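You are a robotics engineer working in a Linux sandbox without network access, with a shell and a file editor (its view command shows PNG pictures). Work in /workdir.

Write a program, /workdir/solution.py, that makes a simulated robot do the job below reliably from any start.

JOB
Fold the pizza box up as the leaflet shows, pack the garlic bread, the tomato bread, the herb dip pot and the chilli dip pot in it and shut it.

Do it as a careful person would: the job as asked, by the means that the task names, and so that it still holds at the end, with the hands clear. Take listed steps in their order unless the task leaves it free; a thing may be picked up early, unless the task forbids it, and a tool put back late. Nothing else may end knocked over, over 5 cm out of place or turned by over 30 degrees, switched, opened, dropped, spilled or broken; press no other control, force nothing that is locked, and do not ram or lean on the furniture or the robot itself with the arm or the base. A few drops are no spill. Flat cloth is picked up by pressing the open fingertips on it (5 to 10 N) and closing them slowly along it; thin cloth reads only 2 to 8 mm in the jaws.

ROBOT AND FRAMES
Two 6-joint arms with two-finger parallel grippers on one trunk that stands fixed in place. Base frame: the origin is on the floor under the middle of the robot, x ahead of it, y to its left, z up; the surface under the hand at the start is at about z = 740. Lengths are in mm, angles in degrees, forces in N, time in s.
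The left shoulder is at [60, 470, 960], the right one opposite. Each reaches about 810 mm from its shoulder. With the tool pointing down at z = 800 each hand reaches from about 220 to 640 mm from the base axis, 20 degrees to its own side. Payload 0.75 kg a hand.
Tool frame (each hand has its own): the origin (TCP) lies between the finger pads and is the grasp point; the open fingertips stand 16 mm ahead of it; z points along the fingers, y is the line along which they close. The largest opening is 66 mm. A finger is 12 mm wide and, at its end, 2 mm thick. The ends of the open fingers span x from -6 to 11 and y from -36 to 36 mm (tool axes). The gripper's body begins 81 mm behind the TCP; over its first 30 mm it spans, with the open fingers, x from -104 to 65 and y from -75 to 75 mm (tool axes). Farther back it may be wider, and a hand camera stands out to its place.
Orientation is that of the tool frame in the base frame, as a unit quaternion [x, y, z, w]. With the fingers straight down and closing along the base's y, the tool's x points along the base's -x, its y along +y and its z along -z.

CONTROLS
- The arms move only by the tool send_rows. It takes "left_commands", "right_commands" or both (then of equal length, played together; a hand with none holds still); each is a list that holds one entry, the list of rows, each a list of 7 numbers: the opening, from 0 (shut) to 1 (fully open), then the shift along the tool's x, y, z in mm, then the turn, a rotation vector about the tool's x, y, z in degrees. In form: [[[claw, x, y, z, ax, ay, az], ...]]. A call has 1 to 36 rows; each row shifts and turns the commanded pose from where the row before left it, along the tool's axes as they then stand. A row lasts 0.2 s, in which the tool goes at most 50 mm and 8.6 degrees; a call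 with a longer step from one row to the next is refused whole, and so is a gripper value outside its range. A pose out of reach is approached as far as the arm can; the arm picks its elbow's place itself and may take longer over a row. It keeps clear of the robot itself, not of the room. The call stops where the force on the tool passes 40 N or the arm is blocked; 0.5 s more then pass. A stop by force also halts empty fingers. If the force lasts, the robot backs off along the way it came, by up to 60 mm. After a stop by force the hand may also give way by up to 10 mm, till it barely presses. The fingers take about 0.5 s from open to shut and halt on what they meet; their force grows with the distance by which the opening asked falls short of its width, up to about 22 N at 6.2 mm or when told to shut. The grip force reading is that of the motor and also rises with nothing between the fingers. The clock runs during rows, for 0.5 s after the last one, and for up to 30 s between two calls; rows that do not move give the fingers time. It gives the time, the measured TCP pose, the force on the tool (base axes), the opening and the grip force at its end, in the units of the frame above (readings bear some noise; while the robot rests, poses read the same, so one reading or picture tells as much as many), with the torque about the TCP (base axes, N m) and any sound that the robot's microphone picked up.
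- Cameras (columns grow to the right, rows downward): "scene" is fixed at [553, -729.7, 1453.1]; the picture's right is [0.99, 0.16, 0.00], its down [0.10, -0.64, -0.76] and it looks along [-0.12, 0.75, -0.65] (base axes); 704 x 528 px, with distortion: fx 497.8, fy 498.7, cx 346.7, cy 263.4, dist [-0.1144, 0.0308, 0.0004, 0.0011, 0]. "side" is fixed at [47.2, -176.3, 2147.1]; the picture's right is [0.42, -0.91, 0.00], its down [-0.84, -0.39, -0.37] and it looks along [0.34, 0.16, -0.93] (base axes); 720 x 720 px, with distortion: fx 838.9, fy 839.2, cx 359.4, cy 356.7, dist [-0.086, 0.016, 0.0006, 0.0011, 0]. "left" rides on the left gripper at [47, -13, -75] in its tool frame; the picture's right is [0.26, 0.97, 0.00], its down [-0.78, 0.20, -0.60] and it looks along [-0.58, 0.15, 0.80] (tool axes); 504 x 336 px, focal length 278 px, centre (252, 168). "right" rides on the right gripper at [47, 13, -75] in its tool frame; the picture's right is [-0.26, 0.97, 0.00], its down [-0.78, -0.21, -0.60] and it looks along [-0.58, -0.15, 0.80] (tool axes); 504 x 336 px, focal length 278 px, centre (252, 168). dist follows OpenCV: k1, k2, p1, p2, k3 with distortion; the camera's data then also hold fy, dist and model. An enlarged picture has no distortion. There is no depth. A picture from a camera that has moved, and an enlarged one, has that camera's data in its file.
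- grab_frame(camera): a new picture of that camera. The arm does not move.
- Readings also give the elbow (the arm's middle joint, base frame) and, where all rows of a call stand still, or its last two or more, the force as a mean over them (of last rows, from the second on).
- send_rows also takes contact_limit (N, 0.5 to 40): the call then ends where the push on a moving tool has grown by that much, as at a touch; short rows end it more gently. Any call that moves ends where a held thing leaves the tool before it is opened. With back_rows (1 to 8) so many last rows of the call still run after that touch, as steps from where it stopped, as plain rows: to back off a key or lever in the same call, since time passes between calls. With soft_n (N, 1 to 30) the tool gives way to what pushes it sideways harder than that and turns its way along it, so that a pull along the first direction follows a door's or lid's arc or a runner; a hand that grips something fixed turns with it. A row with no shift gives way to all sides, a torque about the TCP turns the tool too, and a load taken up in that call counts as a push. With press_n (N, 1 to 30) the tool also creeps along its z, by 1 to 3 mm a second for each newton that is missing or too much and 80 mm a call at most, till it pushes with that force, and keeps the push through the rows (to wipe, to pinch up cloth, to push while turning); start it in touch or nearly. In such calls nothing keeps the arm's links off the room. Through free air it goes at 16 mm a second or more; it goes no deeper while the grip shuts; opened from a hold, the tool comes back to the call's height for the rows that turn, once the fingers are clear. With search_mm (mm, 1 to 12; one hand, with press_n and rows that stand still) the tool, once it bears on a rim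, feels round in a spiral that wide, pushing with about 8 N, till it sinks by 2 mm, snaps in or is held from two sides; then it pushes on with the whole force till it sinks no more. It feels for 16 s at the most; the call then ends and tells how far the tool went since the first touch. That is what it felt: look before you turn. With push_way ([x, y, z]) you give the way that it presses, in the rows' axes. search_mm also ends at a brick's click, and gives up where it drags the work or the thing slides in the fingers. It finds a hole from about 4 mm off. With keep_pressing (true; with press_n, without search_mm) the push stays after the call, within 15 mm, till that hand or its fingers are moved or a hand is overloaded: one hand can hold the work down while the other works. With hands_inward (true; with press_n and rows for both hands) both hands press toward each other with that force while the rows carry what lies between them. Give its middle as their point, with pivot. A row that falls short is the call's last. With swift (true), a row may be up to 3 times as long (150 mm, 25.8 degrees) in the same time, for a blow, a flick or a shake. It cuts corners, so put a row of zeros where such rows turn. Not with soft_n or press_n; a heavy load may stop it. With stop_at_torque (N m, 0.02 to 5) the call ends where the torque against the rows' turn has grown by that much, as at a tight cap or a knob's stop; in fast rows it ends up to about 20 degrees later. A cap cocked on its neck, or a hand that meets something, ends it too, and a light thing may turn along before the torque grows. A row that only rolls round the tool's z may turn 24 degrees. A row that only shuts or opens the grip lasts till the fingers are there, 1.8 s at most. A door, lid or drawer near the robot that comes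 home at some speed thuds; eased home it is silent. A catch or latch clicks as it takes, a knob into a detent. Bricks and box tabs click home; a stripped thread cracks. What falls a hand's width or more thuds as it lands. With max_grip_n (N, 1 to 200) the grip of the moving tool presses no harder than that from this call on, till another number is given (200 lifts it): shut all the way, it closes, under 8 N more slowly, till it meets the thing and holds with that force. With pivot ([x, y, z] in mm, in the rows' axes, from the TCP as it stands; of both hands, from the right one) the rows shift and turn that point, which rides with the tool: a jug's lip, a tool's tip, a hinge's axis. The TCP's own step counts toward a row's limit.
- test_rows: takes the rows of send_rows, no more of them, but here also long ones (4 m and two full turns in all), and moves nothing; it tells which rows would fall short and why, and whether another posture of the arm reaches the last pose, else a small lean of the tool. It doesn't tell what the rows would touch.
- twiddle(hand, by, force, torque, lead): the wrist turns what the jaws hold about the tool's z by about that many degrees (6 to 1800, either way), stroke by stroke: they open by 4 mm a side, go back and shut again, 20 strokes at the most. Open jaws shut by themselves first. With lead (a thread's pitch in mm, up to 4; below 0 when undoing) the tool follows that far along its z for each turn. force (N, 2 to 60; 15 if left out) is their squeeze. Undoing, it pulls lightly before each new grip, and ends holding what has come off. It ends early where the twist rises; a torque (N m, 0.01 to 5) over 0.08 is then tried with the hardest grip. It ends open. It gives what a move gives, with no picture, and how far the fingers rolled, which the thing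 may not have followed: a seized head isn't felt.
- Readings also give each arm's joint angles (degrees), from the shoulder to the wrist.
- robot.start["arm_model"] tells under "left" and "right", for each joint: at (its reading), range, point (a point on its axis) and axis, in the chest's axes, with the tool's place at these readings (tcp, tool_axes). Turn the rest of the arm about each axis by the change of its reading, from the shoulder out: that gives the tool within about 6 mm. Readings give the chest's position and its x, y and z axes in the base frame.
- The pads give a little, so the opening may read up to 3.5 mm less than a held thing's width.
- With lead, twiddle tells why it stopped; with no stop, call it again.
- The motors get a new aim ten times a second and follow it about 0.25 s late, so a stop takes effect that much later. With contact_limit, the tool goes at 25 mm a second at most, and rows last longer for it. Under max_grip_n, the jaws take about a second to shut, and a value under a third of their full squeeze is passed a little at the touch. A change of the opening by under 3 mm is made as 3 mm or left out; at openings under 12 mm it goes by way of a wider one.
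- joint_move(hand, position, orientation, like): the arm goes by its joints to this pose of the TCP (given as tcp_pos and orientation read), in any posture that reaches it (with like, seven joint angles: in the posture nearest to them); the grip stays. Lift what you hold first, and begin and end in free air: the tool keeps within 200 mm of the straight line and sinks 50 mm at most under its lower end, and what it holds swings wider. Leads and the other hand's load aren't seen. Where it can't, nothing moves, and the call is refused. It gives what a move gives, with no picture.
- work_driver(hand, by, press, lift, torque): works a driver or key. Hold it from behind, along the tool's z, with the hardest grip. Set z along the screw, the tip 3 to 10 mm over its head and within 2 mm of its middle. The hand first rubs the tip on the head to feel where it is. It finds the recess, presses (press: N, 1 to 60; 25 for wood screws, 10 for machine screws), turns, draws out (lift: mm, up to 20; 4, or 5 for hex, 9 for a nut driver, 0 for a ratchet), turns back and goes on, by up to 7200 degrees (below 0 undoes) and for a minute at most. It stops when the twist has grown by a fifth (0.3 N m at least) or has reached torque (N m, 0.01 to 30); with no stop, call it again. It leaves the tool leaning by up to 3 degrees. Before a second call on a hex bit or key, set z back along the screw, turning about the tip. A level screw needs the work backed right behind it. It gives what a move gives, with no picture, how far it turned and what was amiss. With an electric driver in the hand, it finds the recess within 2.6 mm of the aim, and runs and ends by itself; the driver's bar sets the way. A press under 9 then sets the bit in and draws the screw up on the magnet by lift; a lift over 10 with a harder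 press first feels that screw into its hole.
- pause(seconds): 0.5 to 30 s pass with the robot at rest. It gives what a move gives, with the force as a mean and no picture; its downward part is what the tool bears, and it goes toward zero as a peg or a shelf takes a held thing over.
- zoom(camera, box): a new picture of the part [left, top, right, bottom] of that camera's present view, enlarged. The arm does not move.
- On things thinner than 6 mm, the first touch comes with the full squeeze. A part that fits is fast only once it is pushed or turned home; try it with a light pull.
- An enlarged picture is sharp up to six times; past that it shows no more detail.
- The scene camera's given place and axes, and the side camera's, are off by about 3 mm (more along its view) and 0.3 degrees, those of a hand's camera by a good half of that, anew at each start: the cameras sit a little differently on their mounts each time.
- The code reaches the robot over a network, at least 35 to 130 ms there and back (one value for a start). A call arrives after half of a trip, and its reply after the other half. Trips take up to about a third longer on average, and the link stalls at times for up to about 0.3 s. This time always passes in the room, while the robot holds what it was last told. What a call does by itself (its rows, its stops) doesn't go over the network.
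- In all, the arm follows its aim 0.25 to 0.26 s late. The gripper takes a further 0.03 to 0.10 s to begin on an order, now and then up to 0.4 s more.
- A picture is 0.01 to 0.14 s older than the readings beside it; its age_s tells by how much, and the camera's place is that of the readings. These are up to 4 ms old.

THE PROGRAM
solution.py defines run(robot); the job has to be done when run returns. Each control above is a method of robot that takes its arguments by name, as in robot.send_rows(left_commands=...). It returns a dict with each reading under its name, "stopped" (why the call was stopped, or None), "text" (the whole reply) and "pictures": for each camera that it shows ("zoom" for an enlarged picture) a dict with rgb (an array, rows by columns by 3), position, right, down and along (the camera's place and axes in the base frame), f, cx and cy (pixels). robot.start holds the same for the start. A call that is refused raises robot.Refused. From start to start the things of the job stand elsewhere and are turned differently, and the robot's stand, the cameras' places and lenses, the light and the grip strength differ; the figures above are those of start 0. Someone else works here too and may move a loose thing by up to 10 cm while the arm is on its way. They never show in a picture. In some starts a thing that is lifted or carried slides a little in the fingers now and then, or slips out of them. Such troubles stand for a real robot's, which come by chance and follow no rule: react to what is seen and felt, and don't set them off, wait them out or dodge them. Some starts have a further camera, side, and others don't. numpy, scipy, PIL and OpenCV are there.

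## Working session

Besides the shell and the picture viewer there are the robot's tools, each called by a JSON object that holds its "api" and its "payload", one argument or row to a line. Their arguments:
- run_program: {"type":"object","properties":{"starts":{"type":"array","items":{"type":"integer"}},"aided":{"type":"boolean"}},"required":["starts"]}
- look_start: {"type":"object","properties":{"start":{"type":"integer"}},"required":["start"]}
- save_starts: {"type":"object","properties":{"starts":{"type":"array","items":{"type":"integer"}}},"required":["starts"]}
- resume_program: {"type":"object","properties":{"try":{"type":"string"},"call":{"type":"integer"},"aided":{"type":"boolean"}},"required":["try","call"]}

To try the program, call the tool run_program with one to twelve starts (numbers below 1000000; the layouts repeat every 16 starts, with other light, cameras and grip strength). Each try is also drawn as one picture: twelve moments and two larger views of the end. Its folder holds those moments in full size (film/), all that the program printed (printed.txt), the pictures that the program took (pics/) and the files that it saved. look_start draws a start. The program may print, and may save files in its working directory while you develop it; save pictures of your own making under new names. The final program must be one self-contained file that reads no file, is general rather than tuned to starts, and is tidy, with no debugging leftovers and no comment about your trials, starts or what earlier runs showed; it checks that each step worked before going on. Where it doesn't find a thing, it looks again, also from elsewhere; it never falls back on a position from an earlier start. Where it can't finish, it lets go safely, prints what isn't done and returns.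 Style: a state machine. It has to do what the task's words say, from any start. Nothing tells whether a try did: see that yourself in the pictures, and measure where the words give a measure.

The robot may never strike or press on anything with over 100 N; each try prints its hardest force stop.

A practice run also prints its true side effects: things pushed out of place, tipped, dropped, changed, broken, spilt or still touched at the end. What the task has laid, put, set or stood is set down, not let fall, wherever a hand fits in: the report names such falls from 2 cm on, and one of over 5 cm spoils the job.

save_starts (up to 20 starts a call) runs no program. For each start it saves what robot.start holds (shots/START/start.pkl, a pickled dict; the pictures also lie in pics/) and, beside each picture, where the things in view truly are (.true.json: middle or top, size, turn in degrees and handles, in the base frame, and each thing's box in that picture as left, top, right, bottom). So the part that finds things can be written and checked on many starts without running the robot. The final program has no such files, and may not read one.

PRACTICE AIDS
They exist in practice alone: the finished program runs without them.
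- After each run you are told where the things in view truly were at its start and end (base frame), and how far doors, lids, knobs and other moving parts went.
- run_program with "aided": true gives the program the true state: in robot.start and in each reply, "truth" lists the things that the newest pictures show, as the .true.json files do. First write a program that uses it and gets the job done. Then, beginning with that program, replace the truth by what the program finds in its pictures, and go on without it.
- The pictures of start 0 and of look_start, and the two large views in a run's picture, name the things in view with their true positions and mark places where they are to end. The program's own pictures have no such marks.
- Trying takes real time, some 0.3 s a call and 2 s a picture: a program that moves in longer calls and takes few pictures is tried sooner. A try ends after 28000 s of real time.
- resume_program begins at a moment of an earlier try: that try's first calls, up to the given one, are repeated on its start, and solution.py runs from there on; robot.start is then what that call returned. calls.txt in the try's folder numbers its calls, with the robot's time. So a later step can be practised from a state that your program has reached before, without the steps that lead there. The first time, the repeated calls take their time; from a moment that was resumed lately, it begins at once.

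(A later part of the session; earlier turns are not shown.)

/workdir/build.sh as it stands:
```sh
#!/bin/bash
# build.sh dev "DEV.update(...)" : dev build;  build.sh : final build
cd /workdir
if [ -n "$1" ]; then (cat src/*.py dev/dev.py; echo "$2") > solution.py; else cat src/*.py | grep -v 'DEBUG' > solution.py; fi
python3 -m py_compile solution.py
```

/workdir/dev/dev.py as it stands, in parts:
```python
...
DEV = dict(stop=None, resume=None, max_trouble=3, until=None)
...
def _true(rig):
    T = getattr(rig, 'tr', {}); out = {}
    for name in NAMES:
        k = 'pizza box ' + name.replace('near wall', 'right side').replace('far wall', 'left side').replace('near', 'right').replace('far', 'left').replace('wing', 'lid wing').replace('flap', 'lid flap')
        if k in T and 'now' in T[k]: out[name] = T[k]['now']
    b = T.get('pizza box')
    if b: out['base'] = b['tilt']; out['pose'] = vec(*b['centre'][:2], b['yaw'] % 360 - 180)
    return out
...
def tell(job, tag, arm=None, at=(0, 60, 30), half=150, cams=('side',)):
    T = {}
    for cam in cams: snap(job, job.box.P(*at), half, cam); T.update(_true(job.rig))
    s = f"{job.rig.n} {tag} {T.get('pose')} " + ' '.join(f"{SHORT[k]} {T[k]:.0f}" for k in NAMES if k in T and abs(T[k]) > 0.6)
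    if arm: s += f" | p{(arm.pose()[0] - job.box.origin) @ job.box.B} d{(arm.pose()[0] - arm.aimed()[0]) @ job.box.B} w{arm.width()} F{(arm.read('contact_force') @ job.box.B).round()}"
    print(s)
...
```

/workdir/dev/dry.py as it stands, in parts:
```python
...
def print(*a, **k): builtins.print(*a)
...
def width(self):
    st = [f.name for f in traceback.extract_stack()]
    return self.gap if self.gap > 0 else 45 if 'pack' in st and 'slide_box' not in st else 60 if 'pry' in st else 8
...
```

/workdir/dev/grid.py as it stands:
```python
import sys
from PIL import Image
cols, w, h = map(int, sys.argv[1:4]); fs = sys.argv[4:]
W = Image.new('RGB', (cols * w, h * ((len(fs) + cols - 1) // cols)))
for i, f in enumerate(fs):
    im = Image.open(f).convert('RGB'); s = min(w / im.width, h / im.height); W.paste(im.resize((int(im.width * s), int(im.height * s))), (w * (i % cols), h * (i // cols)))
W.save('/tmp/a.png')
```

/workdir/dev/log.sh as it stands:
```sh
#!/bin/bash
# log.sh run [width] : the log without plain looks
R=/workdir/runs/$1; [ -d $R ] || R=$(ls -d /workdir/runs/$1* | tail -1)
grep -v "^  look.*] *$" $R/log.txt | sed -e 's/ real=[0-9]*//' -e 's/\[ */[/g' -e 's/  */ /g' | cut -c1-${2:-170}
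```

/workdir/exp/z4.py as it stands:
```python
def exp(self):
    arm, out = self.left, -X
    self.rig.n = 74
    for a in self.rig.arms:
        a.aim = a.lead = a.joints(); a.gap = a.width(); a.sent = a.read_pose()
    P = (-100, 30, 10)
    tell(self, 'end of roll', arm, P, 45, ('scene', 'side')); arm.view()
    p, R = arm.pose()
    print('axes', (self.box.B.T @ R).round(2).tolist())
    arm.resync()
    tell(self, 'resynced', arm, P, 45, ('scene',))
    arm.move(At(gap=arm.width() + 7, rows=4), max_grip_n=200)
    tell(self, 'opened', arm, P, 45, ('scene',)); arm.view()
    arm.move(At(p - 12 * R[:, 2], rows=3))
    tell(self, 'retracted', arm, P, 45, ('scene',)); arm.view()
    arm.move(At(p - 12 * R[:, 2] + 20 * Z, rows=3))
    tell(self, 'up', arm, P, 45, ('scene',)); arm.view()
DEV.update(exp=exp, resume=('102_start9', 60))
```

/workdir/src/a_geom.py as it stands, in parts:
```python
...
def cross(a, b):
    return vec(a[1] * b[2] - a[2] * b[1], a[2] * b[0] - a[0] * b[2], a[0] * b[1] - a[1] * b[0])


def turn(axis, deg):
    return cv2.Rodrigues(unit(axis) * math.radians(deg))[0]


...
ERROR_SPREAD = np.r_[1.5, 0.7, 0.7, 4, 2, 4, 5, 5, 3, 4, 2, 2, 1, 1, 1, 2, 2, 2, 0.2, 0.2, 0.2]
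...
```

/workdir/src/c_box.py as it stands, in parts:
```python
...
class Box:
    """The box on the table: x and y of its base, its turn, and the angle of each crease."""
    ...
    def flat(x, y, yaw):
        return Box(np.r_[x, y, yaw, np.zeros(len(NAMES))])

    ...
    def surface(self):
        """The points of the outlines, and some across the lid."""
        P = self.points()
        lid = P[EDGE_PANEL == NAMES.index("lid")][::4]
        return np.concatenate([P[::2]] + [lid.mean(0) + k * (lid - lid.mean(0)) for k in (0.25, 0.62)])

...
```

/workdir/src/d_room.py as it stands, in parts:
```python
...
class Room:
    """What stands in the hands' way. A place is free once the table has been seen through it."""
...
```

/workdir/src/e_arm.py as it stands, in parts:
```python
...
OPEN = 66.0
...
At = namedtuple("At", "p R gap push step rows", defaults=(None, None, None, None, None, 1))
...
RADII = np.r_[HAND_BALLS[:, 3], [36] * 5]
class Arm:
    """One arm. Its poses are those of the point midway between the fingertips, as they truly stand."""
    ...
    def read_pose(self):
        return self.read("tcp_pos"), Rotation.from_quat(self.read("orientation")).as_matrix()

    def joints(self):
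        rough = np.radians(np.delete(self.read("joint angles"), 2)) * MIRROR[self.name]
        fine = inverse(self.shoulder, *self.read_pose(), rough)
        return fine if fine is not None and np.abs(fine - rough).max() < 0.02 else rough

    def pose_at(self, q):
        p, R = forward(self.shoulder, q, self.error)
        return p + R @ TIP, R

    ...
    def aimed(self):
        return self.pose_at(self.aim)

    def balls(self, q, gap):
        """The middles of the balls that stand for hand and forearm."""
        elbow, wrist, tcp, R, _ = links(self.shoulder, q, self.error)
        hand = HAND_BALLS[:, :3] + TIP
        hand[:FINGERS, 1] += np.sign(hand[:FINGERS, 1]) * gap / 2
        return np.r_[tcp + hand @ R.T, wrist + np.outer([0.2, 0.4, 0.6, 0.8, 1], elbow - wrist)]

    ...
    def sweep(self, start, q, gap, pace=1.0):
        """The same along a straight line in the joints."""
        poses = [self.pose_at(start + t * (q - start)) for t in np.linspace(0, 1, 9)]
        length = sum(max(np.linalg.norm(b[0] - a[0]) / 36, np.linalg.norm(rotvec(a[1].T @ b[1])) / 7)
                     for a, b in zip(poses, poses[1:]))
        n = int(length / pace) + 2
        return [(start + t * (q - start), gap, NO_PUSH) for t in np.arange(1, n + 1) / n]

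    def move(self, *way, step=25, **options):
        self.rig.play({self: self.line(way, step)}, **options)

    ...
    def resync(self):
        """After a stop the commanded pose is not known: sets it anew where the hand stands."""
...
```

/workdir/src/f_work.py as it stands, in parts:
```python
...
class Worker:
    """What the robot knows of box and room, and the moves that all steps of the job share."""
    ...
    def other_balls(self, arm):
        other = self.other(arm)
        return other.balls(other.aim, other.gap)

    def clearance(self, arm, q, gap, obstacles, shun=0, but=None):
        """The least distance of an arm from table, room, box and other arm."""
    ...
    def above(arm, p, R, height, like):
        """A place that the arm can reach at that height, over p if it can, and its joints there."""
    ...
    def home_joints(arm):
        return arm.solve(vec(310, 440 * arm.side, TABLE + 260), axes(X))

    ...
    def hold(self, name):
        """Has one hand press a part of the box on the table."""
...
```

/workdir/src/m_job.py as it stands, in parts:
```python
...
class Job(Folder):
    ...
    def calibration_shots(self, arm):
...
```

```bash
cd /workdir && dev/log.sh 106 170; ls runs/106_start9/pics | grep png; grep -n "" runs/106_start9/calls.txt | sed -n 70,80p
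```

```text
resume 102_start9 60
76 end of roll [387. 186. -5.] | p[-109.7 30.4 2.3] d[0. 0. 0.] w61.3 F[-4. -1. 23.]
axes [[0.01, 1.0, 0.03], [1.0, -0.01, -0.01], [-0.01, 0.03, -1.0]]
79 resynced [394. 184. -6.] nW 2 | p[-110.3 30. 2.7] d[-0.6 -0.5 0.5] w46.2 F[-2. -1. 1.]
81 opened [399. 182. -7.] nW 1 | p[-109.1 29.6 2.9] d[0.6 -0.8 0.7] w52.5 F[2. 0. -1.]
84 retracted [399. 182. -7.] nW 1 | p[-110.9 30.8 14.8] d[-0.8 0.2 0.5] w52.5 F[2. -2. -3.]
87 up [399. 182. -7.] nW 1 | p[-110.9 30.1 34.6] d[-0.8 -0.4 0.3] w52.5 F[0. -0. -4.]
HALT
098_zoom.png
099_zoom.png
100_left.png
102_zoom.png
104_zoom.png
105_left.png
107_zoom.png
108_left.png
110_zoom.png
111_left.png
70:70 139.8 s send_rows
71:71 140.6 s send_rows
72:72 141.3 s send_rows
73:73 142.2 s send_rows
74:74 147.7 s send_rows
75:75 147.9 s zoom
76:76 148.0 s zoom
77:77 148.0 s grab_frame
78:78 149.3 s joint_move
79:79 149.4 s zoom
80:80 151.7 s send_rows
```

```bash
cd /workdir && sed -i 's/self.rig.n = 74/self.rig.n = 75/' exp/z4.py && ./build.sh dev "$(cat exp/z4.py)"
```

```text
(no output)
```

{"api": "resume_program", "payload": {
  "try": "102_start9",
  "call": 75,
  "aided": true
}}

```text
start 9: the program ran to its end; ended at 156 s after 14 calls; force stops 0; side effects: pizza is still touched; picture: runs/107_start9/film.png
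truly, at the start (base frame, mm): pizza box middle [387.0, 186.0, 741.0], turned 175.0 degrees; garlic bread middle [364.0, 472.0, 750.0], turned -104.0 degrees; pizza box inside top [387.0, 184.0, 743.0], turned 175.0 degrees; tomato bread middle [571.0, 475.0, 750.0], turned -109.0 degrees; herb dip pot middle [329.0, -294.0, 751.0], turned -54.0 degrees; chilli dip pot middle [624.0, -279.0, 751.0], turned -91.0 degrees; pizza box right lid wing middle [260.0, -43.0, 741.0], turned to 0.0 degrees (shut 90.0, open 0.0); pizza box wall top middle [401.0, 333.0, 741.0], turned to -0.0 degrees (shut 90.0, open 0.0); pizza box inner wall middle [403.0, 360.0, 741.0], turned to 0.0 degrees (shut 90.0, open 0.0); pizza box front wall middle [398.0, 306.0, 741.0], turned to -0.0 degrees (shut 90.0, open 0.0); pizza box right front ear middle [283.0, 318.0, 741.0], turned to -0.0 degrees (shut 90.0, open 0.0); pizza box right back ear middle [261.0, 77.0, 741.0], turned to 0.0 degrees (shut 90.0, open 0.0); pizza box lid middle [365.0, -49.0, 741.0], turned to 0.0 degrees (shut 90.0, open 0.0); pizza box back wall middle [376.0, 66.0, 741.0], turned to -0.0 degrees (shut 90.0, open 0.0); pizza box right side middle [272.0, 197.0, 741.0], turned to 0.0 degrees (shut 90.0, open 0.0); pizza box left front ear middle [513.0, 297.0, 741.0], turned to -0.0 degrees (shut 90.0, open 0.0)
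truly, at the end (base frame, mm): pizza box middle [398.0, 186.0, 784.0], turned 175.0 degrees; garlic bread middle [364.0, 472.0, 750.0], turned -104.0 degrees; pizza box inside top [397.0, 185.0, 785.0], turned 175.0 degrees; tomato bread middle [571.0, 475.0, 750.0], turned -109.0 degrees; herb dip pot middle [329.0, -294.0, 751.0], turned -54.0 degrees; chilli dip pot middle [624.0, -279.0, 751.0], turned -91.0 degrees; pizza box right side middle [284.0, 197.0, 764.0], turned to 10.0 degrees (shut 90.0, open 0.0); pizza box right front ear middle [296.0, 319.0, 763.0], turned to 0.0 degrees (shut 90.0, open 0.0); pizza box front wall middle [409.0, 307.0, 783.0], turned to 0.2 degrees (shut 90.0, open 0.0); pizza box right back ear middle [274.0, 77.0, 765.0], turned to 0.1 degrees (shut 90.0, open 0.0); pizza box wall top middle [411.0, 334.0, 783.0], turned to -0.0 degrees (shut 90.0, open 0.0); pizza box back wall middle [387.0, 66.0, 783.0], turned to -3.0 degrees (shut 90.0, open 0.0); pizza box inner wall middle [414.0, 361.0, 783.0], turned to -0.0 degrees (shut 90.0, open 0.0); pizza box left side middle [510.0, 176.0, 807.0], turned to 0.0 degrees (shut 90.0, open 0.0); pizza box left front ear middle [521.0, 298.0, 807.0], turned to 0.0 degrees (shut 90.0, open 0.0); pump barrel middle [355.0, -492.0, 794.0], turned -90.0 degrees
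truly, parts that move: pizza box right lid wing turns from 90 (shut) to 0 (open) degrees: 0 at the start, 0 to 0 on the way, 0 at the end; pizza box wall top turns from 90 (shut) to 0 (open) degrees: -0 at the start, -0 to -0 on the way, -0 at the end; pizza box inner wall turns from 90 (shut) to 0 (open) degrees: 0 at the start, 0 to 0 on the way, -0 at the end; pizza box front wall turns from 90 (shut) to 0 (open) degrees: -0 at the start, -0 to 0.2 on the way, 0.2 at the end; pizza box right front ear turns from 90 (shut) to 0 (open) degrees: -0 at the start, -0 to -0 on the way, 0 at the end; pizza box right back ear turns from 90 (shut) to 0 (open) degrees: 0 at the start, 0 to 0.1 on the way, 0.1 at the end; pizza box lid turns from 90 (shut) to 0 (open) degrees: 0 at the start, 0 to 0 on the way, 0 at the end; pizza box back wall turns from 90 (shut) to 0 (open) degrees: -0 at the start, -3 to 0.1 on the way, -3 at the end
HALT
```

```bash
cd /workdir && dev/log.sh 107 170; python3 dev/grid.py 4 400 320 $(ls runs/107_start9/pics/*.png | tail -10 | sed -n '1p;3p;5p;6p;7p;8p;9p;10p')
```

```text
resume 102_start9 60
77 end of roll [388. 186. -5.] nW 10 | p[-99.7 29.9 21.9] d[0. 0. 0.] w51.2 F[-2. -1. 16.]
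axes [[0.0, 0.71, -0.7], [1.0, -0.01, -0.01], [-0.01, -0.7, -0.71]]
80 resynced [388. 186. -5.] nW 10 | p[-100.4 30.3 22.7] d[-0.8 0.4 0.7] w52.6 F[1. -1. 1.]
82 opened [389. 186. -5.] nW 10 | p[-101.5 30. 25. ] d[-1.8 0.1 3. ] w58.7 F[-2. -0. 4.]
85 retracted [398. 186. -5.] tip 5 nW 10 BW -1 | p[-92.8 30.8 30.5] d[-1.6 0.8 0. ] w59.6 F[-1. 0. -3.]
88 up [398. 186. -5.] tip 12 nW 10 BW -3 | p[-92.2 30.9 49.5] d[-1. 0.9 -1. ] w59.6 F[5. -3. -4.]
HALT
```

View /tmp/a.png

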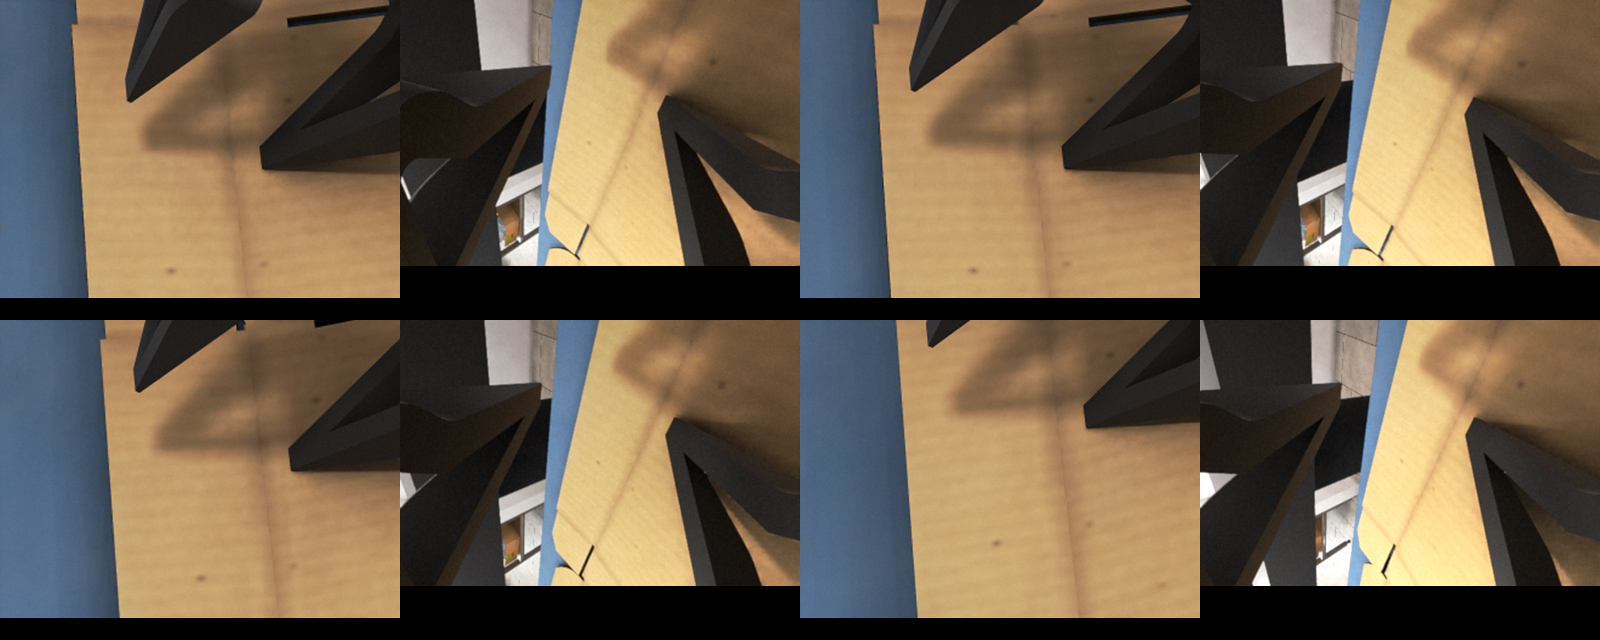

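```bash
cd /workdir && cat > exp/z4.py <<'E'
def exp(self):
    arm, out = self.left, -X
    self.rig.n = 75
    for a in self.rig.arms:
        a.aim = a.lead = a.joints(); a.gap = a.width(); a.sent = a.read_pose()
    P = (-100, 30, 10)
    arm.resync()
    arm.move(At(gap=58, rows=4), max_grip_n=200)
    p, R = arm.aimed()
    o = self.box.B @ out; ax = cross(o, Z)
    s = np.sign(R[:, 1] @ o)
    tip = p - s * R[:, 1] * 29
    def rolled(a, up=0): return At(tip + turn(ax, -a) @ (p - tip) + up * Z, turn(ax, -a) @ R)
    self.hold('floor from behind')
    for up in (5, 10, 15, 20, 30, 45):
        arm.move(rolled(0, up))
        tell(self, f'up {up}', arm, P, 45, ('scene',))
        if up >= 10 and _true(self.rig)['base'] < 0.5: break
DEV.update(exp=exp, resume=('102_start9', 60))
E
./build.sh dev "$(cat exp/z4.py)"
```

```text
(no output)
```

{"api": "resume_program", "payload": {
  "try": "102_start9",
  "call": 75,
  "aided": true
}}

```text
start 9: the program crashed; ended at 153 s after 2 calls; force stops 0; side effects: pizza is still touched; picture: runs/108_start9/film.png
truly, at the start (base frame, mm): pizza box middle [387.0, 186.0, 741.0], turned 175.0 degrees; garlic bread middle [364.0, 472.0, 750.0], turned -104.0 degrees; pizza box inside top [387.0, 184.0, 743.0], turned 175.0 degrees; tomato bread middle [571.0, 475.0, 750.0], turned -109.0 degrees; herb dip pot middle [329.0, -294.0, 751.0], turned -54.0 degrees; chilli dip pot middle [624.0, -279.0, 751.0], turned -91.0 degrees; pizza box right lid wing middle [260.0, -43.0, 741.0], turned to 0.0 degrees (shut 90.0, open 0.0); pizza box wall top middle [401.0, 333.0, 741.0], turned to -0.0 degrees (shut 90.0, open 0.0); pizza box inner wall middle [403.0, 360.0, 741.0], turned to 0.0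 degrees (shut 90.0, open 0.0); pizza box front wall middle [398.0, 306.0, 741.0], turned to -0.0 degrees (shut 90.0, open 0.0); pizza box right front ear middle [283.0, 318.0, 741.0], turned to -0.0 degrees (shut 90.0, open 0.0); pizza box right back ear middle [261.0, 77.0, 741.0], turned to 0.0 degrees (shut 90.0, open 0.0); pizza box lid middle [365.0, -49.0, 741.0], turned to 0.0 degrees (shut 90.0, open 0.0); pizza box back wall middle [376.0, 66.0, 741.0], turned to -0.0 degrees (shut 90.0, open 0.0); pizza box right side middle [272.0, 197.0, 741.0], turned to 0.0 degrees (shut 90.0, open 0.0); pizza box left front ear middle [513.0, 297.0, 741.0], turned to -0.0 degrees (shut 90.0, open 0.0)
truly, at the end (base frame, mm): pizza box middle [389.0, 186.0, 742.0], turned 175.0 degrees; garlic bread middle [364.0, 472.0, 750.0], turned -104.0 degrees; pizza box inside top [389.0, 184.0, 743.0], turned 175.0 degrees; tomato bread middle [571.0, 475.0, 750.0], turned -109.0 degrees; herb dip pot middle [329.0, -294.0, 751.0], turned -54.0 degrees; chilli dip pot middle [624.0, -279.0, 751.0], turned -91.0 degrees; pizza box right side middle [274.0, 197.0, 746.0], turned to 10.0 degrees (shut 90.0, open 0.0); pizza box right front ear middle [286.0, 319.0, 746.0], turned to 0.0 degrees (shut 90.0, open 0.0); pizza box front wall middle [400.0, 306.0, 742.0], turned to 0.2 degrees (shut 90.0, open 0.0); pizza box right back ear middle [263.0, 77.0, 746.0], turned to 0.1 degrees (shut 90.0, open 0.0); pizza box wall top middle [403.0, 333.0, 742.0], turned to -0.0 degrees (shut 90.0, open 0.0); pizza box back wall middle [377.0, 66.0, 742.0], turned to 0.0 degrees (shut 90.0, open 0.0); pizza box inner wall middle [405.0, 360.0, 742.0], turned to -0.0 degrees (shut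 90.0, open 0.0); pizza box left side middle [504.0, 175.0, 742.0], turned to 0.0 degrees (shut 90.0, open 0.0); pump barrel middle [355.0, -492.0, 794.0], turned -90.0 degrees; pump plunger middle [355.0, -438.0, 811.0], turned -90.0 degrees
truly, parts that move: pizza box right lid wing turns from 90 (shut) to 0 (open) degrees: 0 at the start, 0 to 0 on the way, 0 at the end; pizza box wall top turns from 90 (shut) to 0 (open) degrees: -0 at the start, -0 to -0 on the way, -0 at the end; pizza box inner wall turns from 90 (shut) to 0 (open) degrees: 0 at the start, 0 to 0 on the way, -0 at the end; pizza box front wall turns from 90 (shut) to 0 (open) degrees: -0 at the start, -0 to 0.2 on the way, 0.2 at the end; pizza box right front ear turns from 90 (shut) to 0 (open) degrees: -0 at the start, -0 to -0 on the way, 0 at the end; pizza box right back ear turns from 90 (shut) to 0 (open) degrees: 0 at the start, 0 to 0.1 on the way, 0.1 at the end; pizza box lid turns from 90 (shut) to 0 (open) degrees: 0 at the start, 0 to 0 on the way, 0 at the end; pizza box back wall turns from 90 (shut) to 0 (open) degrees: -0 at the start, -0.1 to 0.1 on the way, 0 at the end
Traceback (most recent call last):
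  File "solution.py", line 2225, in run
    try: _run(robot)
         ~~~~^^^^^^^
  File "solution.py", line 2083, in run
    state = DEBUG_START(job)
  File "solution.py", line 2198, in DEBUG_START
    if 'exp' in DEV: DEV['exp'](job); raise _Halt
                     ~~~~~~~~~~^^^^^
  File "solution.py", line 2241, in exp
    self.hold('floor from behind')
    ~~~~~~~~~^^^^^^^^^^^^^^^^^^^^^
  File "solution.py", line 1278, in hold
    over, down = move.way(self.posture_for(move), self.box)
                          ~~~~~~~~~~~~~~~~^^^^^^
  File "solution.py", line 1088, in posture_for
    raise Trouble(f"the {move.arm.name} arm has no room for its move")
<run_path>.Trouble: the right arm has no room for its move
```

```bash
cd /workdir && cat > exp/z4.py <<'E'
def exp(self):
    arm, out = self.left, -X
    self.rig.n = 75
    for a in self.rig.arms:
        a.aim = a.lead = a.joints(); a.gap = a.width(); a.sent = a.read_pose()
    P = (-100, 30, 10)
    arm.resync()
    arm.move(At(gap=58, rows=4), max_grip_n=200)
    p, R = arm.aimed()
    o = self.box.B @ out; ax = cross(o, Z)
    s = np.sign(R[:, 1] @ o)
    tip = p - s * R[:, 1] * 29
    def rolled(a, up=0): return At(tip + turn(ax, -a) @ (p - tip) + up * Z, turn(ax, -a) @ R)
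    def stuck(tag):
        tell(self, tag, arm, P, 45, ('scene',)); return _true(self.rig)['base'] > 0.5
    arm.move(rolled(0, 8)); stuck('up')
    arm.move(rolled(0), *(rolled(a) for a in (10, 20, 30)), rolled(30, 8))
    if not stuck('unrolled'): return
    arm.move(rolled(30))
    self.hold('floor from behind')
    for up in (5, 10, 15, 20, 30, 45):
        arm.move(rolled(30, up))
        if not stuck(f'up {up}') and up >= 10: break
DEV.update(exp=exp, resume=('102_start9', 60))
E
./build.sh dev "$(cat exp/z4.py)"
```

```text
(no output)
```

{"api": "resume_program", "payload": {
  "try": "102_start9",
  "call": 75,
  "aided": true
}}

```text
start 9: the program ran to its end; ended at 156 s after 6 calls; force stops 0; side effects: none; picture: runs/109_start9/film.png
truly, at the start (base frame, mm): pizza box middle [387.0, 186.0, 741.0], turned 175.0 degrees; garlic bread middle [364.0, 472.0, 750.0], turned -104.0 degrees; pizza box inside top [387.0, 184.0, 743.0], turned 175.0 degrees; tomato bread middle [571.0, 475.0, 750.0], turned -109.0 degrees; herb dip pot middle [329.0, -294.0, 751.0], turned -54.0 degrees; chilli dip pot middle [624.0, -279.0, 751.0], turned -91.0 degrees; pizza box right lid wing middle [260.0, -43.0, 741.0], turned to 0.0 degrees (shut 90.0, open 0.0); pizza box wall top middle [401.0, 333.0, 741.0], turned to -0.0 degrees (shut 90.0, open 0.0); pizza box inner wall middle [403.0, 360.0, 741.0], turned to 0.0 degrees (shut 90.0, open 0.0); pizza box front wall middle [398.0, 306.0, 741.0], turned to -0.0 degrees (shut 90.0, open 0.0); pizza box right front ear middle [283.0, 318.0, 741.0], turned to -0.0 degrees (shut 90.0, open 0.0); pizza box right back ear middle [261.0, 77.0, 741.0], turned to 0.0 degrees (shut 90.0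, open 0.0); pizza box lid middle [365.0, -49.0, 741.0], turned to 0.0 degrees (shut 90.0, open 0.0); pizza box back wall middle [376.0, 66.0, 741.0], turned to -0.0 degrees (shut 90.0, open 0.0); pizza box right side middle [272.0, 197.0, 741.0], turned to 0.0 degrees (shut 90.0, open 0.0); pizza box left front ear middle [513.0, 297.0, 741.0], turned to -0.0 degrees (shut 90.0, open 0.0)
truly, at the end (base frame, mm): pizza box middle [393.0, 185.0, 742.0], turned 175.0 degrees; garlic bread middle [364.0, 472.0, 750.0], turned -104.0 degrees; pizza box inside top [393.0, 184.0, 743.0], turned 175.0 degrees; tomato bread middle [571.0, 475.0, 750.0], turned -109.0 degrees; herb dip pot middle [329.0, -294.0, 751.0], turned -54.0 degrees; chilli dip pot middle [624.0, -279.0, 751.0], turned -91.0 degrees; pizza box right side middle [278.0, 195.0, 746.0], turned to 10.0 degrees (shut 90.0, open 0.0); pizza box right front ear middle [289.0, 317.0, 746.0], turned to 0.6 degrees (shut 90.0, open 0.0); pizza box front wall middle [404.0, 306.0, 742.0], turned to 0.8 degrees (shut 90.0, open 0.0); pizza box right back ear middle [268.0, 76.0, 746.0], turned to 0.1 degrees (shut 90.0, open 0.0); pizza box wall top middle [406.0, 333.0, 742.0], turned to -0.0 degrees (shut 90.0, open 0.0); pizza box back wall middle [383.0, 65.0, 742.0], turned to 0.0 degrees (shut 90.0, open 0.0); pizza box inner wall middle [409.0, 360.0, 743.0], turned to -0.0 degrees (shut 90.0, open 0.0); pump barrel middle [355.0, -492.0, 794.0], turned -90.0 degrees; pump plunger middle [355.0, -438.0, 811.0], turned -90.0 degrees; pizza box left side middle [508.0, 175.0, 742.0], turned to -0.0 degrees (shut 90.0, open 0.0)
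truly, parts that move: pizza box right lid wing turns from 90 (shut) to 0 (open) degrees: 0 at the start, 0 to 0 on the way, 0 at the end; pizza box wall top turns from 90 (shut) to 0 (open) degrees: -0 at the start, -0 to -0 on the way, -0 at the end; pizza box inner wall turns from 90 (shut) to 0 (open) degrees: 0 at the start, 0 to 0 on the way, -0 at the end; pizza box front wall turns from 90 (shut) to 0 (open) degrees: -0 at the start, -0 to 0.8 on the way, 0.8 at the end; pizza box right front ear turns from 90 (shut) to 0 (open) degrees: -0 at the start, -0 to 0.6 on the way, 0.6 at the end; pizza box right back ear turns from 90 (shut) to 0 (open) degrees: 0 at the start, 0 to 0.1 on the way, 0.1 at the end; pizza box lid turns from 90 (shut) to 0 (open) degrees: 0 at the start, 0 to 0 on the way, 0 at the end; pizza box back wall turns from 90 (shut) to 0 (open) degrees: -0 at the start, -1 to 0.1 on the way, 0 at the end
HALT
```

```bash
cd /workdir && dev/log.sh 109 170
```

```text
resume 102_start9 60
79 up [390. 186. -5.] tip 4 nW 10 BW -1 | p[-100.8 30.3 29.3] d[-1.2 0.3 -0.7] w57.8 F[5. -4. -5.]
81 unrolled [393. 185. -5.] nW 10 FW 1 | p[-107.1 31. 16.1] d[-0. 1. -0.8] w57.8 F[4. -2. -4.]
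HALT
```

```bash
cd /workdir && cat dev/dry.py; cat dev/why.py; cat dev/sub.py; cat src/d_room.py
```

```text
"""dry run of the planning from a saved state: dry.py run call [until]"""
import sys, os, glob, time
os.makedirs('/tmp/dry', exist_ok=True); os.chdir('/tmp/dry')
__name__ = 'devmod'
for f in sorted(glob.glob('/workdir/src/*.py')) + ['/workdir/dev/dev.py']: exec(compile(open(f).read(), f, 'exec'))
def print(*a, **k): builtins.print(*a)
DEV.update(resume=(sys.argv[1], int(sys.argv[2])), until=(sys.argv[3:] or [None])[0], max_trouble=0)
class Robot:
    class Refused(Exception): pass
    start = dict(time_s=0)
def call(self, control, **kw):
    self.n += 1
    if control == 'send_rows':
        for k, v in kw.items():
            if k.endswith('commands'):
                rows = np.array(v[0]); assert len(rows) <= 36 and np.linalg.norm(rows[:, 1:4], axis=1).max() <= 50 and np.linalg.norm(rows[:, 4:], axis=1).max() <= 8.6
        self.reading['time_s'] += 0.2 * len(rows) + 0.5
    return dict(stopped=None, text='')
Rig.call = call
Arm.joints = lambda self: self.aim
def width(self):
    st = [f.name for f in traceback.extract_stack()]
    return self.gap if self.gap > 0 else 45 if 'pack' in st and 'slide_box' not in st else 60 if 'pry' in st else 8
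Arm.width = width
Arm.read = lambda self, what: np.zeros(3)
def look(self, arm, leeway=4):
    self.rig.n += 1; self.box = self.box.folded({k: v[0] for k, v in self.unsure.items()}); self.unsure = {}
Worker.look = look
Job.find_thing = lambda self, *a: 0
_tabs = Folder.press_tabs_home
Folder.press_tabs_home = lambda self: _tabs(self) or self.unsure.update({"front wall": (88, 4), "wall top": (82, 4), "inner wall": (98, 6)})
DEBUG_TELL = DEBUG_SNAP = DEBUG_MISS = DEBUG_W = lambda *a: None
def DEBUG_STATE(job, state):
    print(f"== {state} @{job.rig.n} t={job.rig.reading['time_s']:.0f} cpu={time.time() - DEV['t0']:.0f}", job.box.state[:3])
    if state == DEV['until']: raise _Halt
if os.environ.get('EXTRA'): exec(open(os.environ['EXTRA']).read())
run(Robot())
# EXTRA for dry.py: prints what limits each chosen posture
_pf = Worker.posture_for
def limits(self, move, posture, box, with_other=True):
    arm = move.arm; q = None; worst = {}
    surface, others = box.surface(), self.other_balls(arm)
    for st in move.way(posture, box):
        q = arm.solve(st.p, st.R, q, rounds=2)
        if q is None: return 'unreachable'
        b = arm.balls(q, OPEN if st.gap is None else st.gap)
        d = dict(low=np.degrees((q - LOW).min()), high=np.degrees((HIGH - q).min()), q5=np.degrees(q[4] - 0.09), elbow=np.degrees(0.8 * (q[2] - 0.4)),
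                 room=self.room.clearance(b, RADII, move.but) + 3, table=(b[:, 2] - RADII - TABLE)[FINGERS:].min() + 3,
                 box=(cdist(b[move.shun:], surface).min(1) - RADII[move.shun:]).min() + 3)
        if others is not None: d['other'] = (cdist(b, others) - RADII - RADII[:, None]).min() + 3
        for k, v in d.items(): worst[k] = min(worst.get(k, 99), v)
    return ' '.join(f'{k} {v:.0f}' for k, v in worst.items() if v < 15)
def posture_for(self, move):
    try: p = _pf(self, move)
    except Trouble:
        c = self.choose(move, self.box, None)
        print('   NO ROOM; without other:', c is not NO_CHOICE and limits(self, move, c.posture, self.box)); raise
    s = limits(self, move, p, self.box)
    if s: print('     limits', traceback.extract_stack()[-3].name, traceback.extract_stack()[-4].name, s)
    return p
Worker.posture_for = posture_for
def sub(path, old, new):
    path = '/workdir/' + path
    s = open(path).read(); assert s.count(old) == 1, (path, old, s.count(old)); open(path, 'w').write(s.replace(old, new))
def between(path, a, b, new):
    path = '/workdir/' + path
    s = open(path).read(); i = s.index(a); j = s.index(b, i) if b else len(s); open(path, 'w').write(s[:i] + new + s[j:])
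# ------------------------------------------------------ the things to be packed

# Length, width and height, and the place in the box.
THINGS = {"garlic bread": (vec(89, 48, 20), (35, 28)), "tomato bread": (vec(89, 48, 20), (-35, 28)),
          "herb dip pot": (vec(53, 53, 22), (35, -49)), "chilli dip pot": (vec(53, 53, 22), (-35, -49))}


class Thing(namedtuple("Thing", "name x y yaw score")):
    """A bread or a pot where it was seen. A bread's length lies along `yaw`."""

    @property
    def is_bread(self):
        return "bread" in self.name

    @property
    def p(self):
        return vec(self.x, self.y, TABLE)

    def ring(self, z, scale=1.0):
        a = np.linspace(0, 2 * math.pi, 28, endpoint=False)
        round_ = np.column_stack([np.cos(a), np.sin(a), 0 * a])
        shape = np.sign(round_) * np.abs(round_)**(0.75 if self.is_bread else 1) * THINGS[self.name][0] / 2
        return self.p + z * Z + scale * shape @ rz(math.radians(self.yaw)).T


def strange(view, box):
    """Up to 1 where a picture shows something that is neither table nor card, -1 on those, 0 on the robot."""
    chroma = np.log((view.smooth[..., ::2] + 8) / (view.smooth[..., 1:2] + 8))
    coloured = np.maximum(view.card, (chroma < -0.12).all(-1))
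    pale = np.clip((view.smooth.min(-1) - 130) / 60, 0, 1)
    result = np.maximum(coloured, 0.7 * pale) * (1 - view.table) - view.table
    on_box = cv2.dilate(view.mask(box.polygons()), np.ones((5, 5))) > 0
    if (on_box & (view.card > 0.5)).sum() > 200:
        plain = on_box & (view.card > 0.5)
        off = chroma - np.median(chroma[plain], 0)
        deeper, other = off @ [0.8, -0.6], off @ [0.6, 0.8]
        lit = view.light > np.median(view.light[plain]) - 0.25
        odd = np.maximum(np.maximum(np.abs(other) / 0.09, -deeper / 0.18), deeper / np.where(lit, 0.16, 0.4))
        result = np.where(on_box, np.clip(3 * (odd - 1), -1, 1) * (1 - view.table) * (1 - view.hidden), result)
    return result.astype(np.float32)


def search_thing(views, box, name, around, reach, taken):
    """The best match for a thing's shape within `reach` of a place, other than the things `taken`."""
    mm, n = 3.0, int(reach / 3) + 24
    corner, shape = around[:2] - n * mm, (2 * n + 1, 2 * n + 1)
    maps = [strange(view, box) for view in views]
    tops = np.array([view.from_above(m, corner, shape, mm, TABLE + 20) for view, m in zip(views, maps)])
    evidence = (tops.sum(0) / np.maximum(np.abs(tops).sum(0), 0.7)).astype(np.float32)
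    places = corner + mm * np.indices(shape).transpose(1, 2, 0)
    allowed = np.linalg.norm(places - around[:2], axis=-1) <= reach
    for other in taken:
        allowed &= np.linalg.norm(places - other.p[:2], axis=-1) > 42
    best = Thing(name, *around[:2], 0, -1)
    for yaw in range(0, 180, 10) if best.is_bread else [0]:
        inner = np.zeros((47, 47), np.uint8)
        cv2.fillPoly(inner, [np.round(Thing(name, 0, 0, yaw, 0).ring(0)[:, 1::-1] / mm + 23).astype(np.int32)], 1)
        rim = cv2.dilate(inner, cv2.getStructuringElement(cv2.MORPH_ELLIPSE, (11, 11))) - inner
        kernel = (inner / inner.sum() - rim / rim.sum()).astype(np.float32) / 2
        score = np.where(allowed, cv2.filter2D(evidence, -1, kernel, borderType=cv2.BORDER_CONSTANT), -1)
        at = np.unravel_index(np.argmax(score), shape)
        if score[at] > best.score:
            best = Thing(name, *places[at], yaw, score[at])

    def covered(x):
        thing, total = best._replace(x=x[0], y=x[1], yaw=x[2]), 0
        body = np.r_[thing.ring(THINGS[name][0][2], 0.97), thing.ring(2, 0.97 if thing.is_bread else 0.82)]
        for view, m in zip(views, maps):
            if view.depth(body).min() > 20:
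                mask = np.zeros(m.shape, np.uint8)
                cv2.fillConvexPoly(mask, cv2.convexHull(((view.project(body) - 0.5) * 16).astype(np.int32)), 1, shift=4)
                total += m[mask > 0].sum()
        return total - 0.5 * ((x - best[1:4])**2).sum()

    return Thing(name, *climb(covered, vec(*best[1:4]), [X, Y, 2 * Z][:2 + best.is_bread], 4, 0.5), best.score)


def redness(views, thing):
    """How much more red than green the top of a thing looks."""
    values = []
    for view in views:
        q = view.project(np.concatenate([thing.ring(20, scale) for scale in (0.3, 0.55, 0.8)]))
        red, green = (sample(view.smooth[..., c], q) + 8 for c in (0, 1))
        values += np.log(red / green)[(sample(view.hidden, q, 0, 1) == 0) & (sample(view.table, q) < 0.5)].tolist()
    return np.mean(values) if values else 0.0


def search_things(views, box):
    """Finds four things on the table. The longer two are the breads, and colour tells the rest."""
    names, spots = list(THINGS), []
    for _ in names:
        spots.append(max((search_thing(views, box, name, vec(500, y), 330, spots) for name in names[::2] for y in (330, -160)),
                         key=lambda thing: thing.score))
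    matches = sorted(([search_thing(views, box, name, spot.p, 20, []) for name in names[::2]] for spot in spots),
                     key=lambda match: match[1].score - match[0].score)
    found = [thing for kind in (0, 1) for thing in sorted((match[kind] for match in matches[2 * kind:2 * kind + 2]),
                                                          key=lambda thing: redness(views, thing))]
    return [thing._replace(name=name) for name, thing in zip(names, found)]


# ------------------------------------------------------------------ the room

class Room:
    """What stands in the hands' way. A place is free once the table has been seen through it."""

    CORNER, SHAPE, CELL = vec(100, -700, TABLE), (80, 140, 42), 10.0

    def __init__(self):
        self.x, self.y, self.z = self.CORNER[:, None, None, None] + self.CELL * np.indices(self.SHAPE)
        self.free = np.zeros(self.SHAPE, bool)
        self.blue = np.zeros(self.SHAPE[:2], bool)
        self.things = {}
        self.edge = None
        self.set_solid((self.x > 590 + 0.35 * (self.z - TABLE)) | (self.y < -340))

    def set_solid(self, solid):
        """Only at the back of the table does anything stand as high as the hands travel."""
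        solid = solid & ((self.z < TABLE + 160) | (self.x > 570))
        robot = (self.x < 185) & (self.z < 905)
        outside, inside = (distance_transform_edt(part) * self.CELL for part in (~(solid | robot), solid | robot))
        self.distance = np.where(outside > 0, outside - self.CELL / 2, self.CELL / 2 - inside)

    def carve(self, view, box):
        through = cv2.erode(np.maximum(view.table, view.card * view.mask(box.polygons())), np.ones((3, 3)))
        self.blue |= view.from_above(view.table, self.CORNER, self.SHAPE[:2], self.CELL, TABLE) > 0.9
        for k, z in enumerate(self.z[0, 0]):
            if z < view.p[2] - 30:
                self.free[..., k] |= view.from_above(through, self.CORNER, self.SHAPE[:2], self.CELL, z) > 0.9

    def build(self):
        """What is not free and stands on the table is solid. It may lean away from the robot."""
        rows = self.blue.sum(0) > 8
        self.edge = np.percentile(self.x[self.blue.argmax(0), 0, 0][rows], 25) - self.CELL / 2
        floor = ~self.free[..., 0] & (self.x[..., 0] > self.edge + 25)
        for thing in self.things.values():
            floor &= np.hypot(self.x[..., 0] - thing.x, self.y[..., 0] - thing.y) > THINGS[thing.name][0][0] / 2 + 28
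        solid = np.zeros(self.SHAPE, bool)
        solid[..., 0] = cv2.morphologyEx(floor.astype(np.uint8), cv2.MORPH_OPEN, np.ones((3, 3)))
        for k in range(1, self.SHAPE[2]):
            solid[..., k] = ~self.free[..., k] & (solid[..., k - 1] | np.roll(solid[..., k - 1], k % 2, 0))
        self.set_solid(solid)

    def clearance(self, P, radii=0.0, but=None):
        """The least distance of some balls from what stands in the room, but for one of the things."""
        least = (map_coordinates(self.distance, ((P - self.CORNER) / self.CELL).T, order=1, mode="nearest") - radii).min()
        for thing in self.things.values():
            if thing.name != but and np.abs(P - thing.p).max(1).min() < 130:
                least = min(least, (cdist(P, thing.ring(12, 0.8)).min(1) - radii).min() - 8)
        return least
```

```bash
cd /workdir && echo "### 11"; dev/log.sh 102_start11 170 | head -8; echo "### 15"; dev/log.sh 102_start15 170 | head -5; echo "### 12"; dev/log.sh 102_start12 200 | awk '/^== swing_lid/{f=1} f' | head -50
```

```text
### 11
== survey @0 t=0
survey [458.6 140.4 -3. ] 0.9580838323353293 160 [455. 139. -3.]
left calib [1. 1.1 0.8 1. 0.9 0.6 1.2 1.2] [-0.8 0.1 -0.1 2.8 -0.6 -0.3 -0.3 -0.5 -1.1 0.6 -0.4 0.2 0.1 -0.1 -0.4 0. -0.4 0.2 0.1 -0. -0. ] [0.7 1. 0.8]
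 swing right lacks 20.14531142862578
While finding the blank: the right arm has no free way to [310. -440. 1000.]
 at swing < park < calibration_shots < survey
 snap 45 trouble [455. 139. -3.] tip 0 fW 0 BW -0 lid 0 fWg 0 flap 0
== survey @47 t=81
### 15
== survey @0 t=0
survey [448.5 138.5 3.6] 0.9907407407407407 214 [447. 134. 4.]
left calib [0.5 1.1 1.1 1.5 1.3 1. 0.5 1. ] [-0. 0. -0. -0.2 -1.4 1. -2.5 5.8 -1.3 0.2 -1. -0.1 -0. 0.4 -0.2 0.2 -0.6 -0.1 0.1 0. 0. ] [0.3 0.2 -2.6]
 swing right lacks 18.35106757041399
While finding the blank: the right arm has no free way to [310. -440. 1000.]
### 12
== swing_lid @651 t=1377
slide [389.8 47.6 1.8] to [399. 185. 0.]
 pinch the front wall 8.5
 pinch the front wall 8.5
 snap 673 wall up [406. 197. -1.] tip 0 FW 90 WT 87 IW 94 BW 90 lid 18 fWg 103
 snap 680 ajar [409. 197. 0.] tip 0 FW 89 WT 85 IW 94 BW 90 lid 60 flap 74
== shut @680 t=1430
 look 682 l 1.00/80 [400.3 192.5 0.6] err [-8.7 -4.5 0.6] BW 91/90 lid 60/61
685 tuck [408. 195. 1.] nFE 90 fFE 90 nBE 89 fBE 89 FW 89 WT 85 IW 94 BW 87 lid 85 flap 108 | p[-3.3 63.8 61.6] d[-3.3 3.4 0.3] w35.7 F[1. 1. 2.]
 snap 691 let go [407. 196. 1.] tip 0 FW 89 WT 85 IW 94 BW 88 lid 94 fWg 102 flap 86
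 look 694 l 0.86/141 [399.4 192.4 1.2] err [-7.6 -3.6 0.2] BW 87 lid 88/94 flap 85/86
== shut @694 t=1469
== check @694 t=1469
 look 698 r 0.92/261 [398.5 190.6 1.3] err [-8.5 -5.4 0.3] lid 90/94 nWg 80/98 fWg 52/102 flap 84
== swing_lid @699 t=1488
== shut @701 t=1495
 look 703 l 0.99/81 [401.2 192. 1.5] err [-5.8 -6. 0.5] BW 90/88 lid 89/94 nWg 80/98 fWg 52/102
706 tuck [407. 198. 1.] nFE 90 fFE 90 nBE 90 fBE 89 FW 89 WT 85 IW 94 BW 88 lid 94 flap 86 | p[-5.2 59.6 62.9] d[-5.2 -0.7 1.6] w35.0 F[1. -1. 2.]
 snap 712 let go [407. 198. 1.] tip 0 FW 89 WT 85 IW 94 BW 88 lid 94 fWg 102 flap 86
 look 715 l 0.81/141 [397.3 195.2 1.2] err [-9.7 -2.8 0.2] BW 90 lid 89/94 nWg 80/98 flap 125/86
== shut @715 t=1534
== swing_lid @715 t=1534
== shut @717 t=1541
 look 719 l 0.99/75 [400.5 196.9 2.4] err [-7.5 -6.1 1.4] BW 90/88 lid 88/94 fWg 54/102 flap 125/86
722 tuck [408. 203. 1.] nFE 90 fFE 90 nBE 90 fBE 90 FW 89 WT 85 IW 94 BW 88 lid 94 flap 86 | p[-5.5 60. 62.9] d[-5.5 -0.3 1.6] w35.0 F[-0. -0. 2.]
 snap 728 let go [408. 204. 1.] tip 0 FW 89 WT 85 IW 94 BW 88 lid 94 fWg 102 flap 86
 look 731 l 0.93/154 [397.8 202.1 0.9] err [-10.2 -1.9 -0.1] BW 89 lid 88/94 nWg 80/98 flap 87/86
== shut @731 t=1581
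== swing_lid @731 t=1581
== shut @733 t=1588
 look 735 l 0.97/89 [402. 204. 1.5] err [-6. -5. 0.5] BW 90/88 lid 89/94 nWg 80/98 fWg 58/102
738 tuck [408. 209. 1.] nFE 90 fFE 90 nBE 90 fBE 89 FW 89 WT 85 IW 94 BW 88 lid 94 flap 86 | p[-5.7 59. 61.8] d[-5.7 -1.4 0.5] w35.0 F[1. -0. 2.]
 snap 744 let go [408. 210. 1.] tip 0 FW 89 WT 85 IW 94 BW 88 lid 94 fWg 102 flap 86
 look 747 l 0.96/166 [398.6 208. 1.1] err [-9.4 -2. 0.1] BW 91 lid 87/94 nWg 80/98 flap 84/86
== shut @747 t=1627
== swing_lid @747 t=1627
== shut @749 t=1635
 look 751 l 0.99/78 [402. 210.5 1.5] err [-6. -4.5 0.5] BW 89/88 lid 90/94 nWg 80/98 fWg 58/102
754 tuck [408. 216. 1.] nFE 90 fFE 90 nBE 90 fBE 89 FW 89 WT 85 IW 94 BW 88 lid 94 flap 86 | p[-5.8 57.1 63.7] d[-5.8 -3.3 2.4] w35.0 F[1. -1. 2.]
 snap 760 let go [408. 216. 1.] tip 0 FW 89 WT 85 IW 94 BW 88 lid 94 fWg 102 flap 86
 look 763 l 0.97/160 [398.8 214.6 1.1] err [-9.2 -1.4 0.1] BW 89 lid 88/94 nWg 80/98 fWg 58/102 flap 84/86
== shut @763 t=1675
== swing_lid @763 t=1675
== shut @765 t=1682
 look 767 l 0.99/84 [402.7 217.8 1.7] err [-5.3 -4.2 0.7] BW 89/88 lid 90/94 fWg 58/102
770 tuck [408. 223. 1.] nFE 90 fFE 90 nBE 90 fBE 89 FW 89 WT 85 IW 94 BW 88 lid 94 flap 86 | p[-6.7 57.2 64.7] d[-6.7 -3.2 3.3] w33.0 F[0. -0. 3.]
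 snap 776 let go [408. 223. 1.] tip 0 FW 89 WT 85 IW 94 BW 88 lid 94 fWg 102 flap 86
 look 779 l 0.95/159 [398.9 221.1 1.3] err [-9.1 -1.9 0.3] BW 89 lid 88/94 nWg 80/98 fWg 59/102 flap 86/86
== shut @779 t=1722
Not done: bringing the lid over, shutting the lid, the last check
```

```bash
cd /workdir && cat > /tmp/ex1.py <<'E'
def exp(self):
    Arm.shot = lambda self: None
    self.room = Room()
    for arm in self.rig.arms: arm.error = np.zeros(len(ERROR_SPREAD)); arm.aim = self.home_joints(arm)
    _sw = Worker.swing
    for x, y, yaw in ((458.6, 140.4, -3), (448.5, 138.5, 3.6), (366, 99, -7), (488, 186, 4), (445, 60, -33), (484, 86, -25), (387, 186, -5), (411, 154, -20), (370, 60, 5), (490, 60, 5)):
        self.box = Box.flat(x, y, yaw)
        for arm in self.rig.arms:
            try: print(x, y, yaw, arm.name, len(self.calibration_shots(arm)))
            except Trouble as e:
                print(x, y, yaw, e, np.degrees(arm.aim), arm.aimed()[0]); 
                obstacles = (self.box.surface(), self.other_balls(arm))
                top = self.above(arm, *arm.aimed(), 265, arm.aim)
                for q, _, _ in arm.sweep(top[1], self.home_joints(arm), OPEN, 1.3)[::2]:
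                    b = arm.balls(q, OPEN); d = map_coordinates(self.room.distance, ((b - Room.CORNER) / 10).T, order=1, mode='nearest') - RADII
                    print('  ', arm.pose_at(q)[0], round(self.clearance(arm, q, OPEN, obstacles)), d.argmin(), b[d.argmin()])
                arm.aim = self.home_joints(arm)
DEV['exp'] = exp
E
EXTRA=/tmp/ex1.py python3 dev/dry.py 102_start9 60 2>&1 | head -70
```

```text
resume 102_start9 60
458.6 140.4 -3 left 8
   swing right lacks 20.019471648420836
458.6 140.4 -3 the right arm has no free way to [ 310. -440. 1000.] [ 31.7  53.3  36.   34.9  80.3 118.7] [520.  -42.5 924.2]
   [ 518.3  -81.3 1016.4] 88 13 [ 541.  -234.8 1075.9]
   [ 517.7 -148.2 1034.1] 30 13 [ 556.7 -290.6 1110.5]
   [ 497.9 -219.  1043.9] -6 13 [ 553.7 -342.6 1140. ]
   [ 460.6 -289.4 1044.4] 14 13 [ 532.2 -385.8 1159.3]
   [ 408.3 -355.6 1034.7] 53 13 [ 493.4 -417.1 1163.6]
   [ 344.7 -414.2 1014.3] 107 13 [ 439.2 -435.4 1149.4]
448.5 138.5 3.6 left 8
   swing right lacks 18.486776434862875
448.5 138.5 3.6 the right arm has no free way to [ 310. -440. 1000.] [ 31.5  52.9  36.8  34.9  80.1 118.3] [520.  -44.3 924.2]
   [ 517.5  -83.3 1016. ] 86 13 [ 540.4 -236.8 1075.7]
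   [ 515.9 -150.2 1033.2] 29 13 [ 555.2 -292.5 1109.7]
   [ 495.7 -220.7 1042.6] -5 13 [ 551.8 -344.1 1138.8]
   [ 458.4 -290.6 1043.1] 16 13 [ 530.4 -386.8 1158. ]
   [ 406.8 -356.2 1033.6] 54 13 [ 492.  -417.5 1162.4]
   [ 344.2 -414.4 1013.8] 107 13 [ 438.6 -435.5 1148.9]
366 99 -7 left 8
366 99 -7 right 8
488 186 4 left 8
488 186 4 right 8
445 60 -33 left 8
445 60 -33 right 8
484 86 -25 left 8
484 86 -25 right 8
387 186 -5 left 8
387 186 -5 right 8
411 154 -20 left 8
411 154 -20 right 8
370 60 5 left 8
370 60 5 right 8
490 60 5 left 8
   swing right lacks 7.902083749098715
490 60 5 right 8
HALT
```

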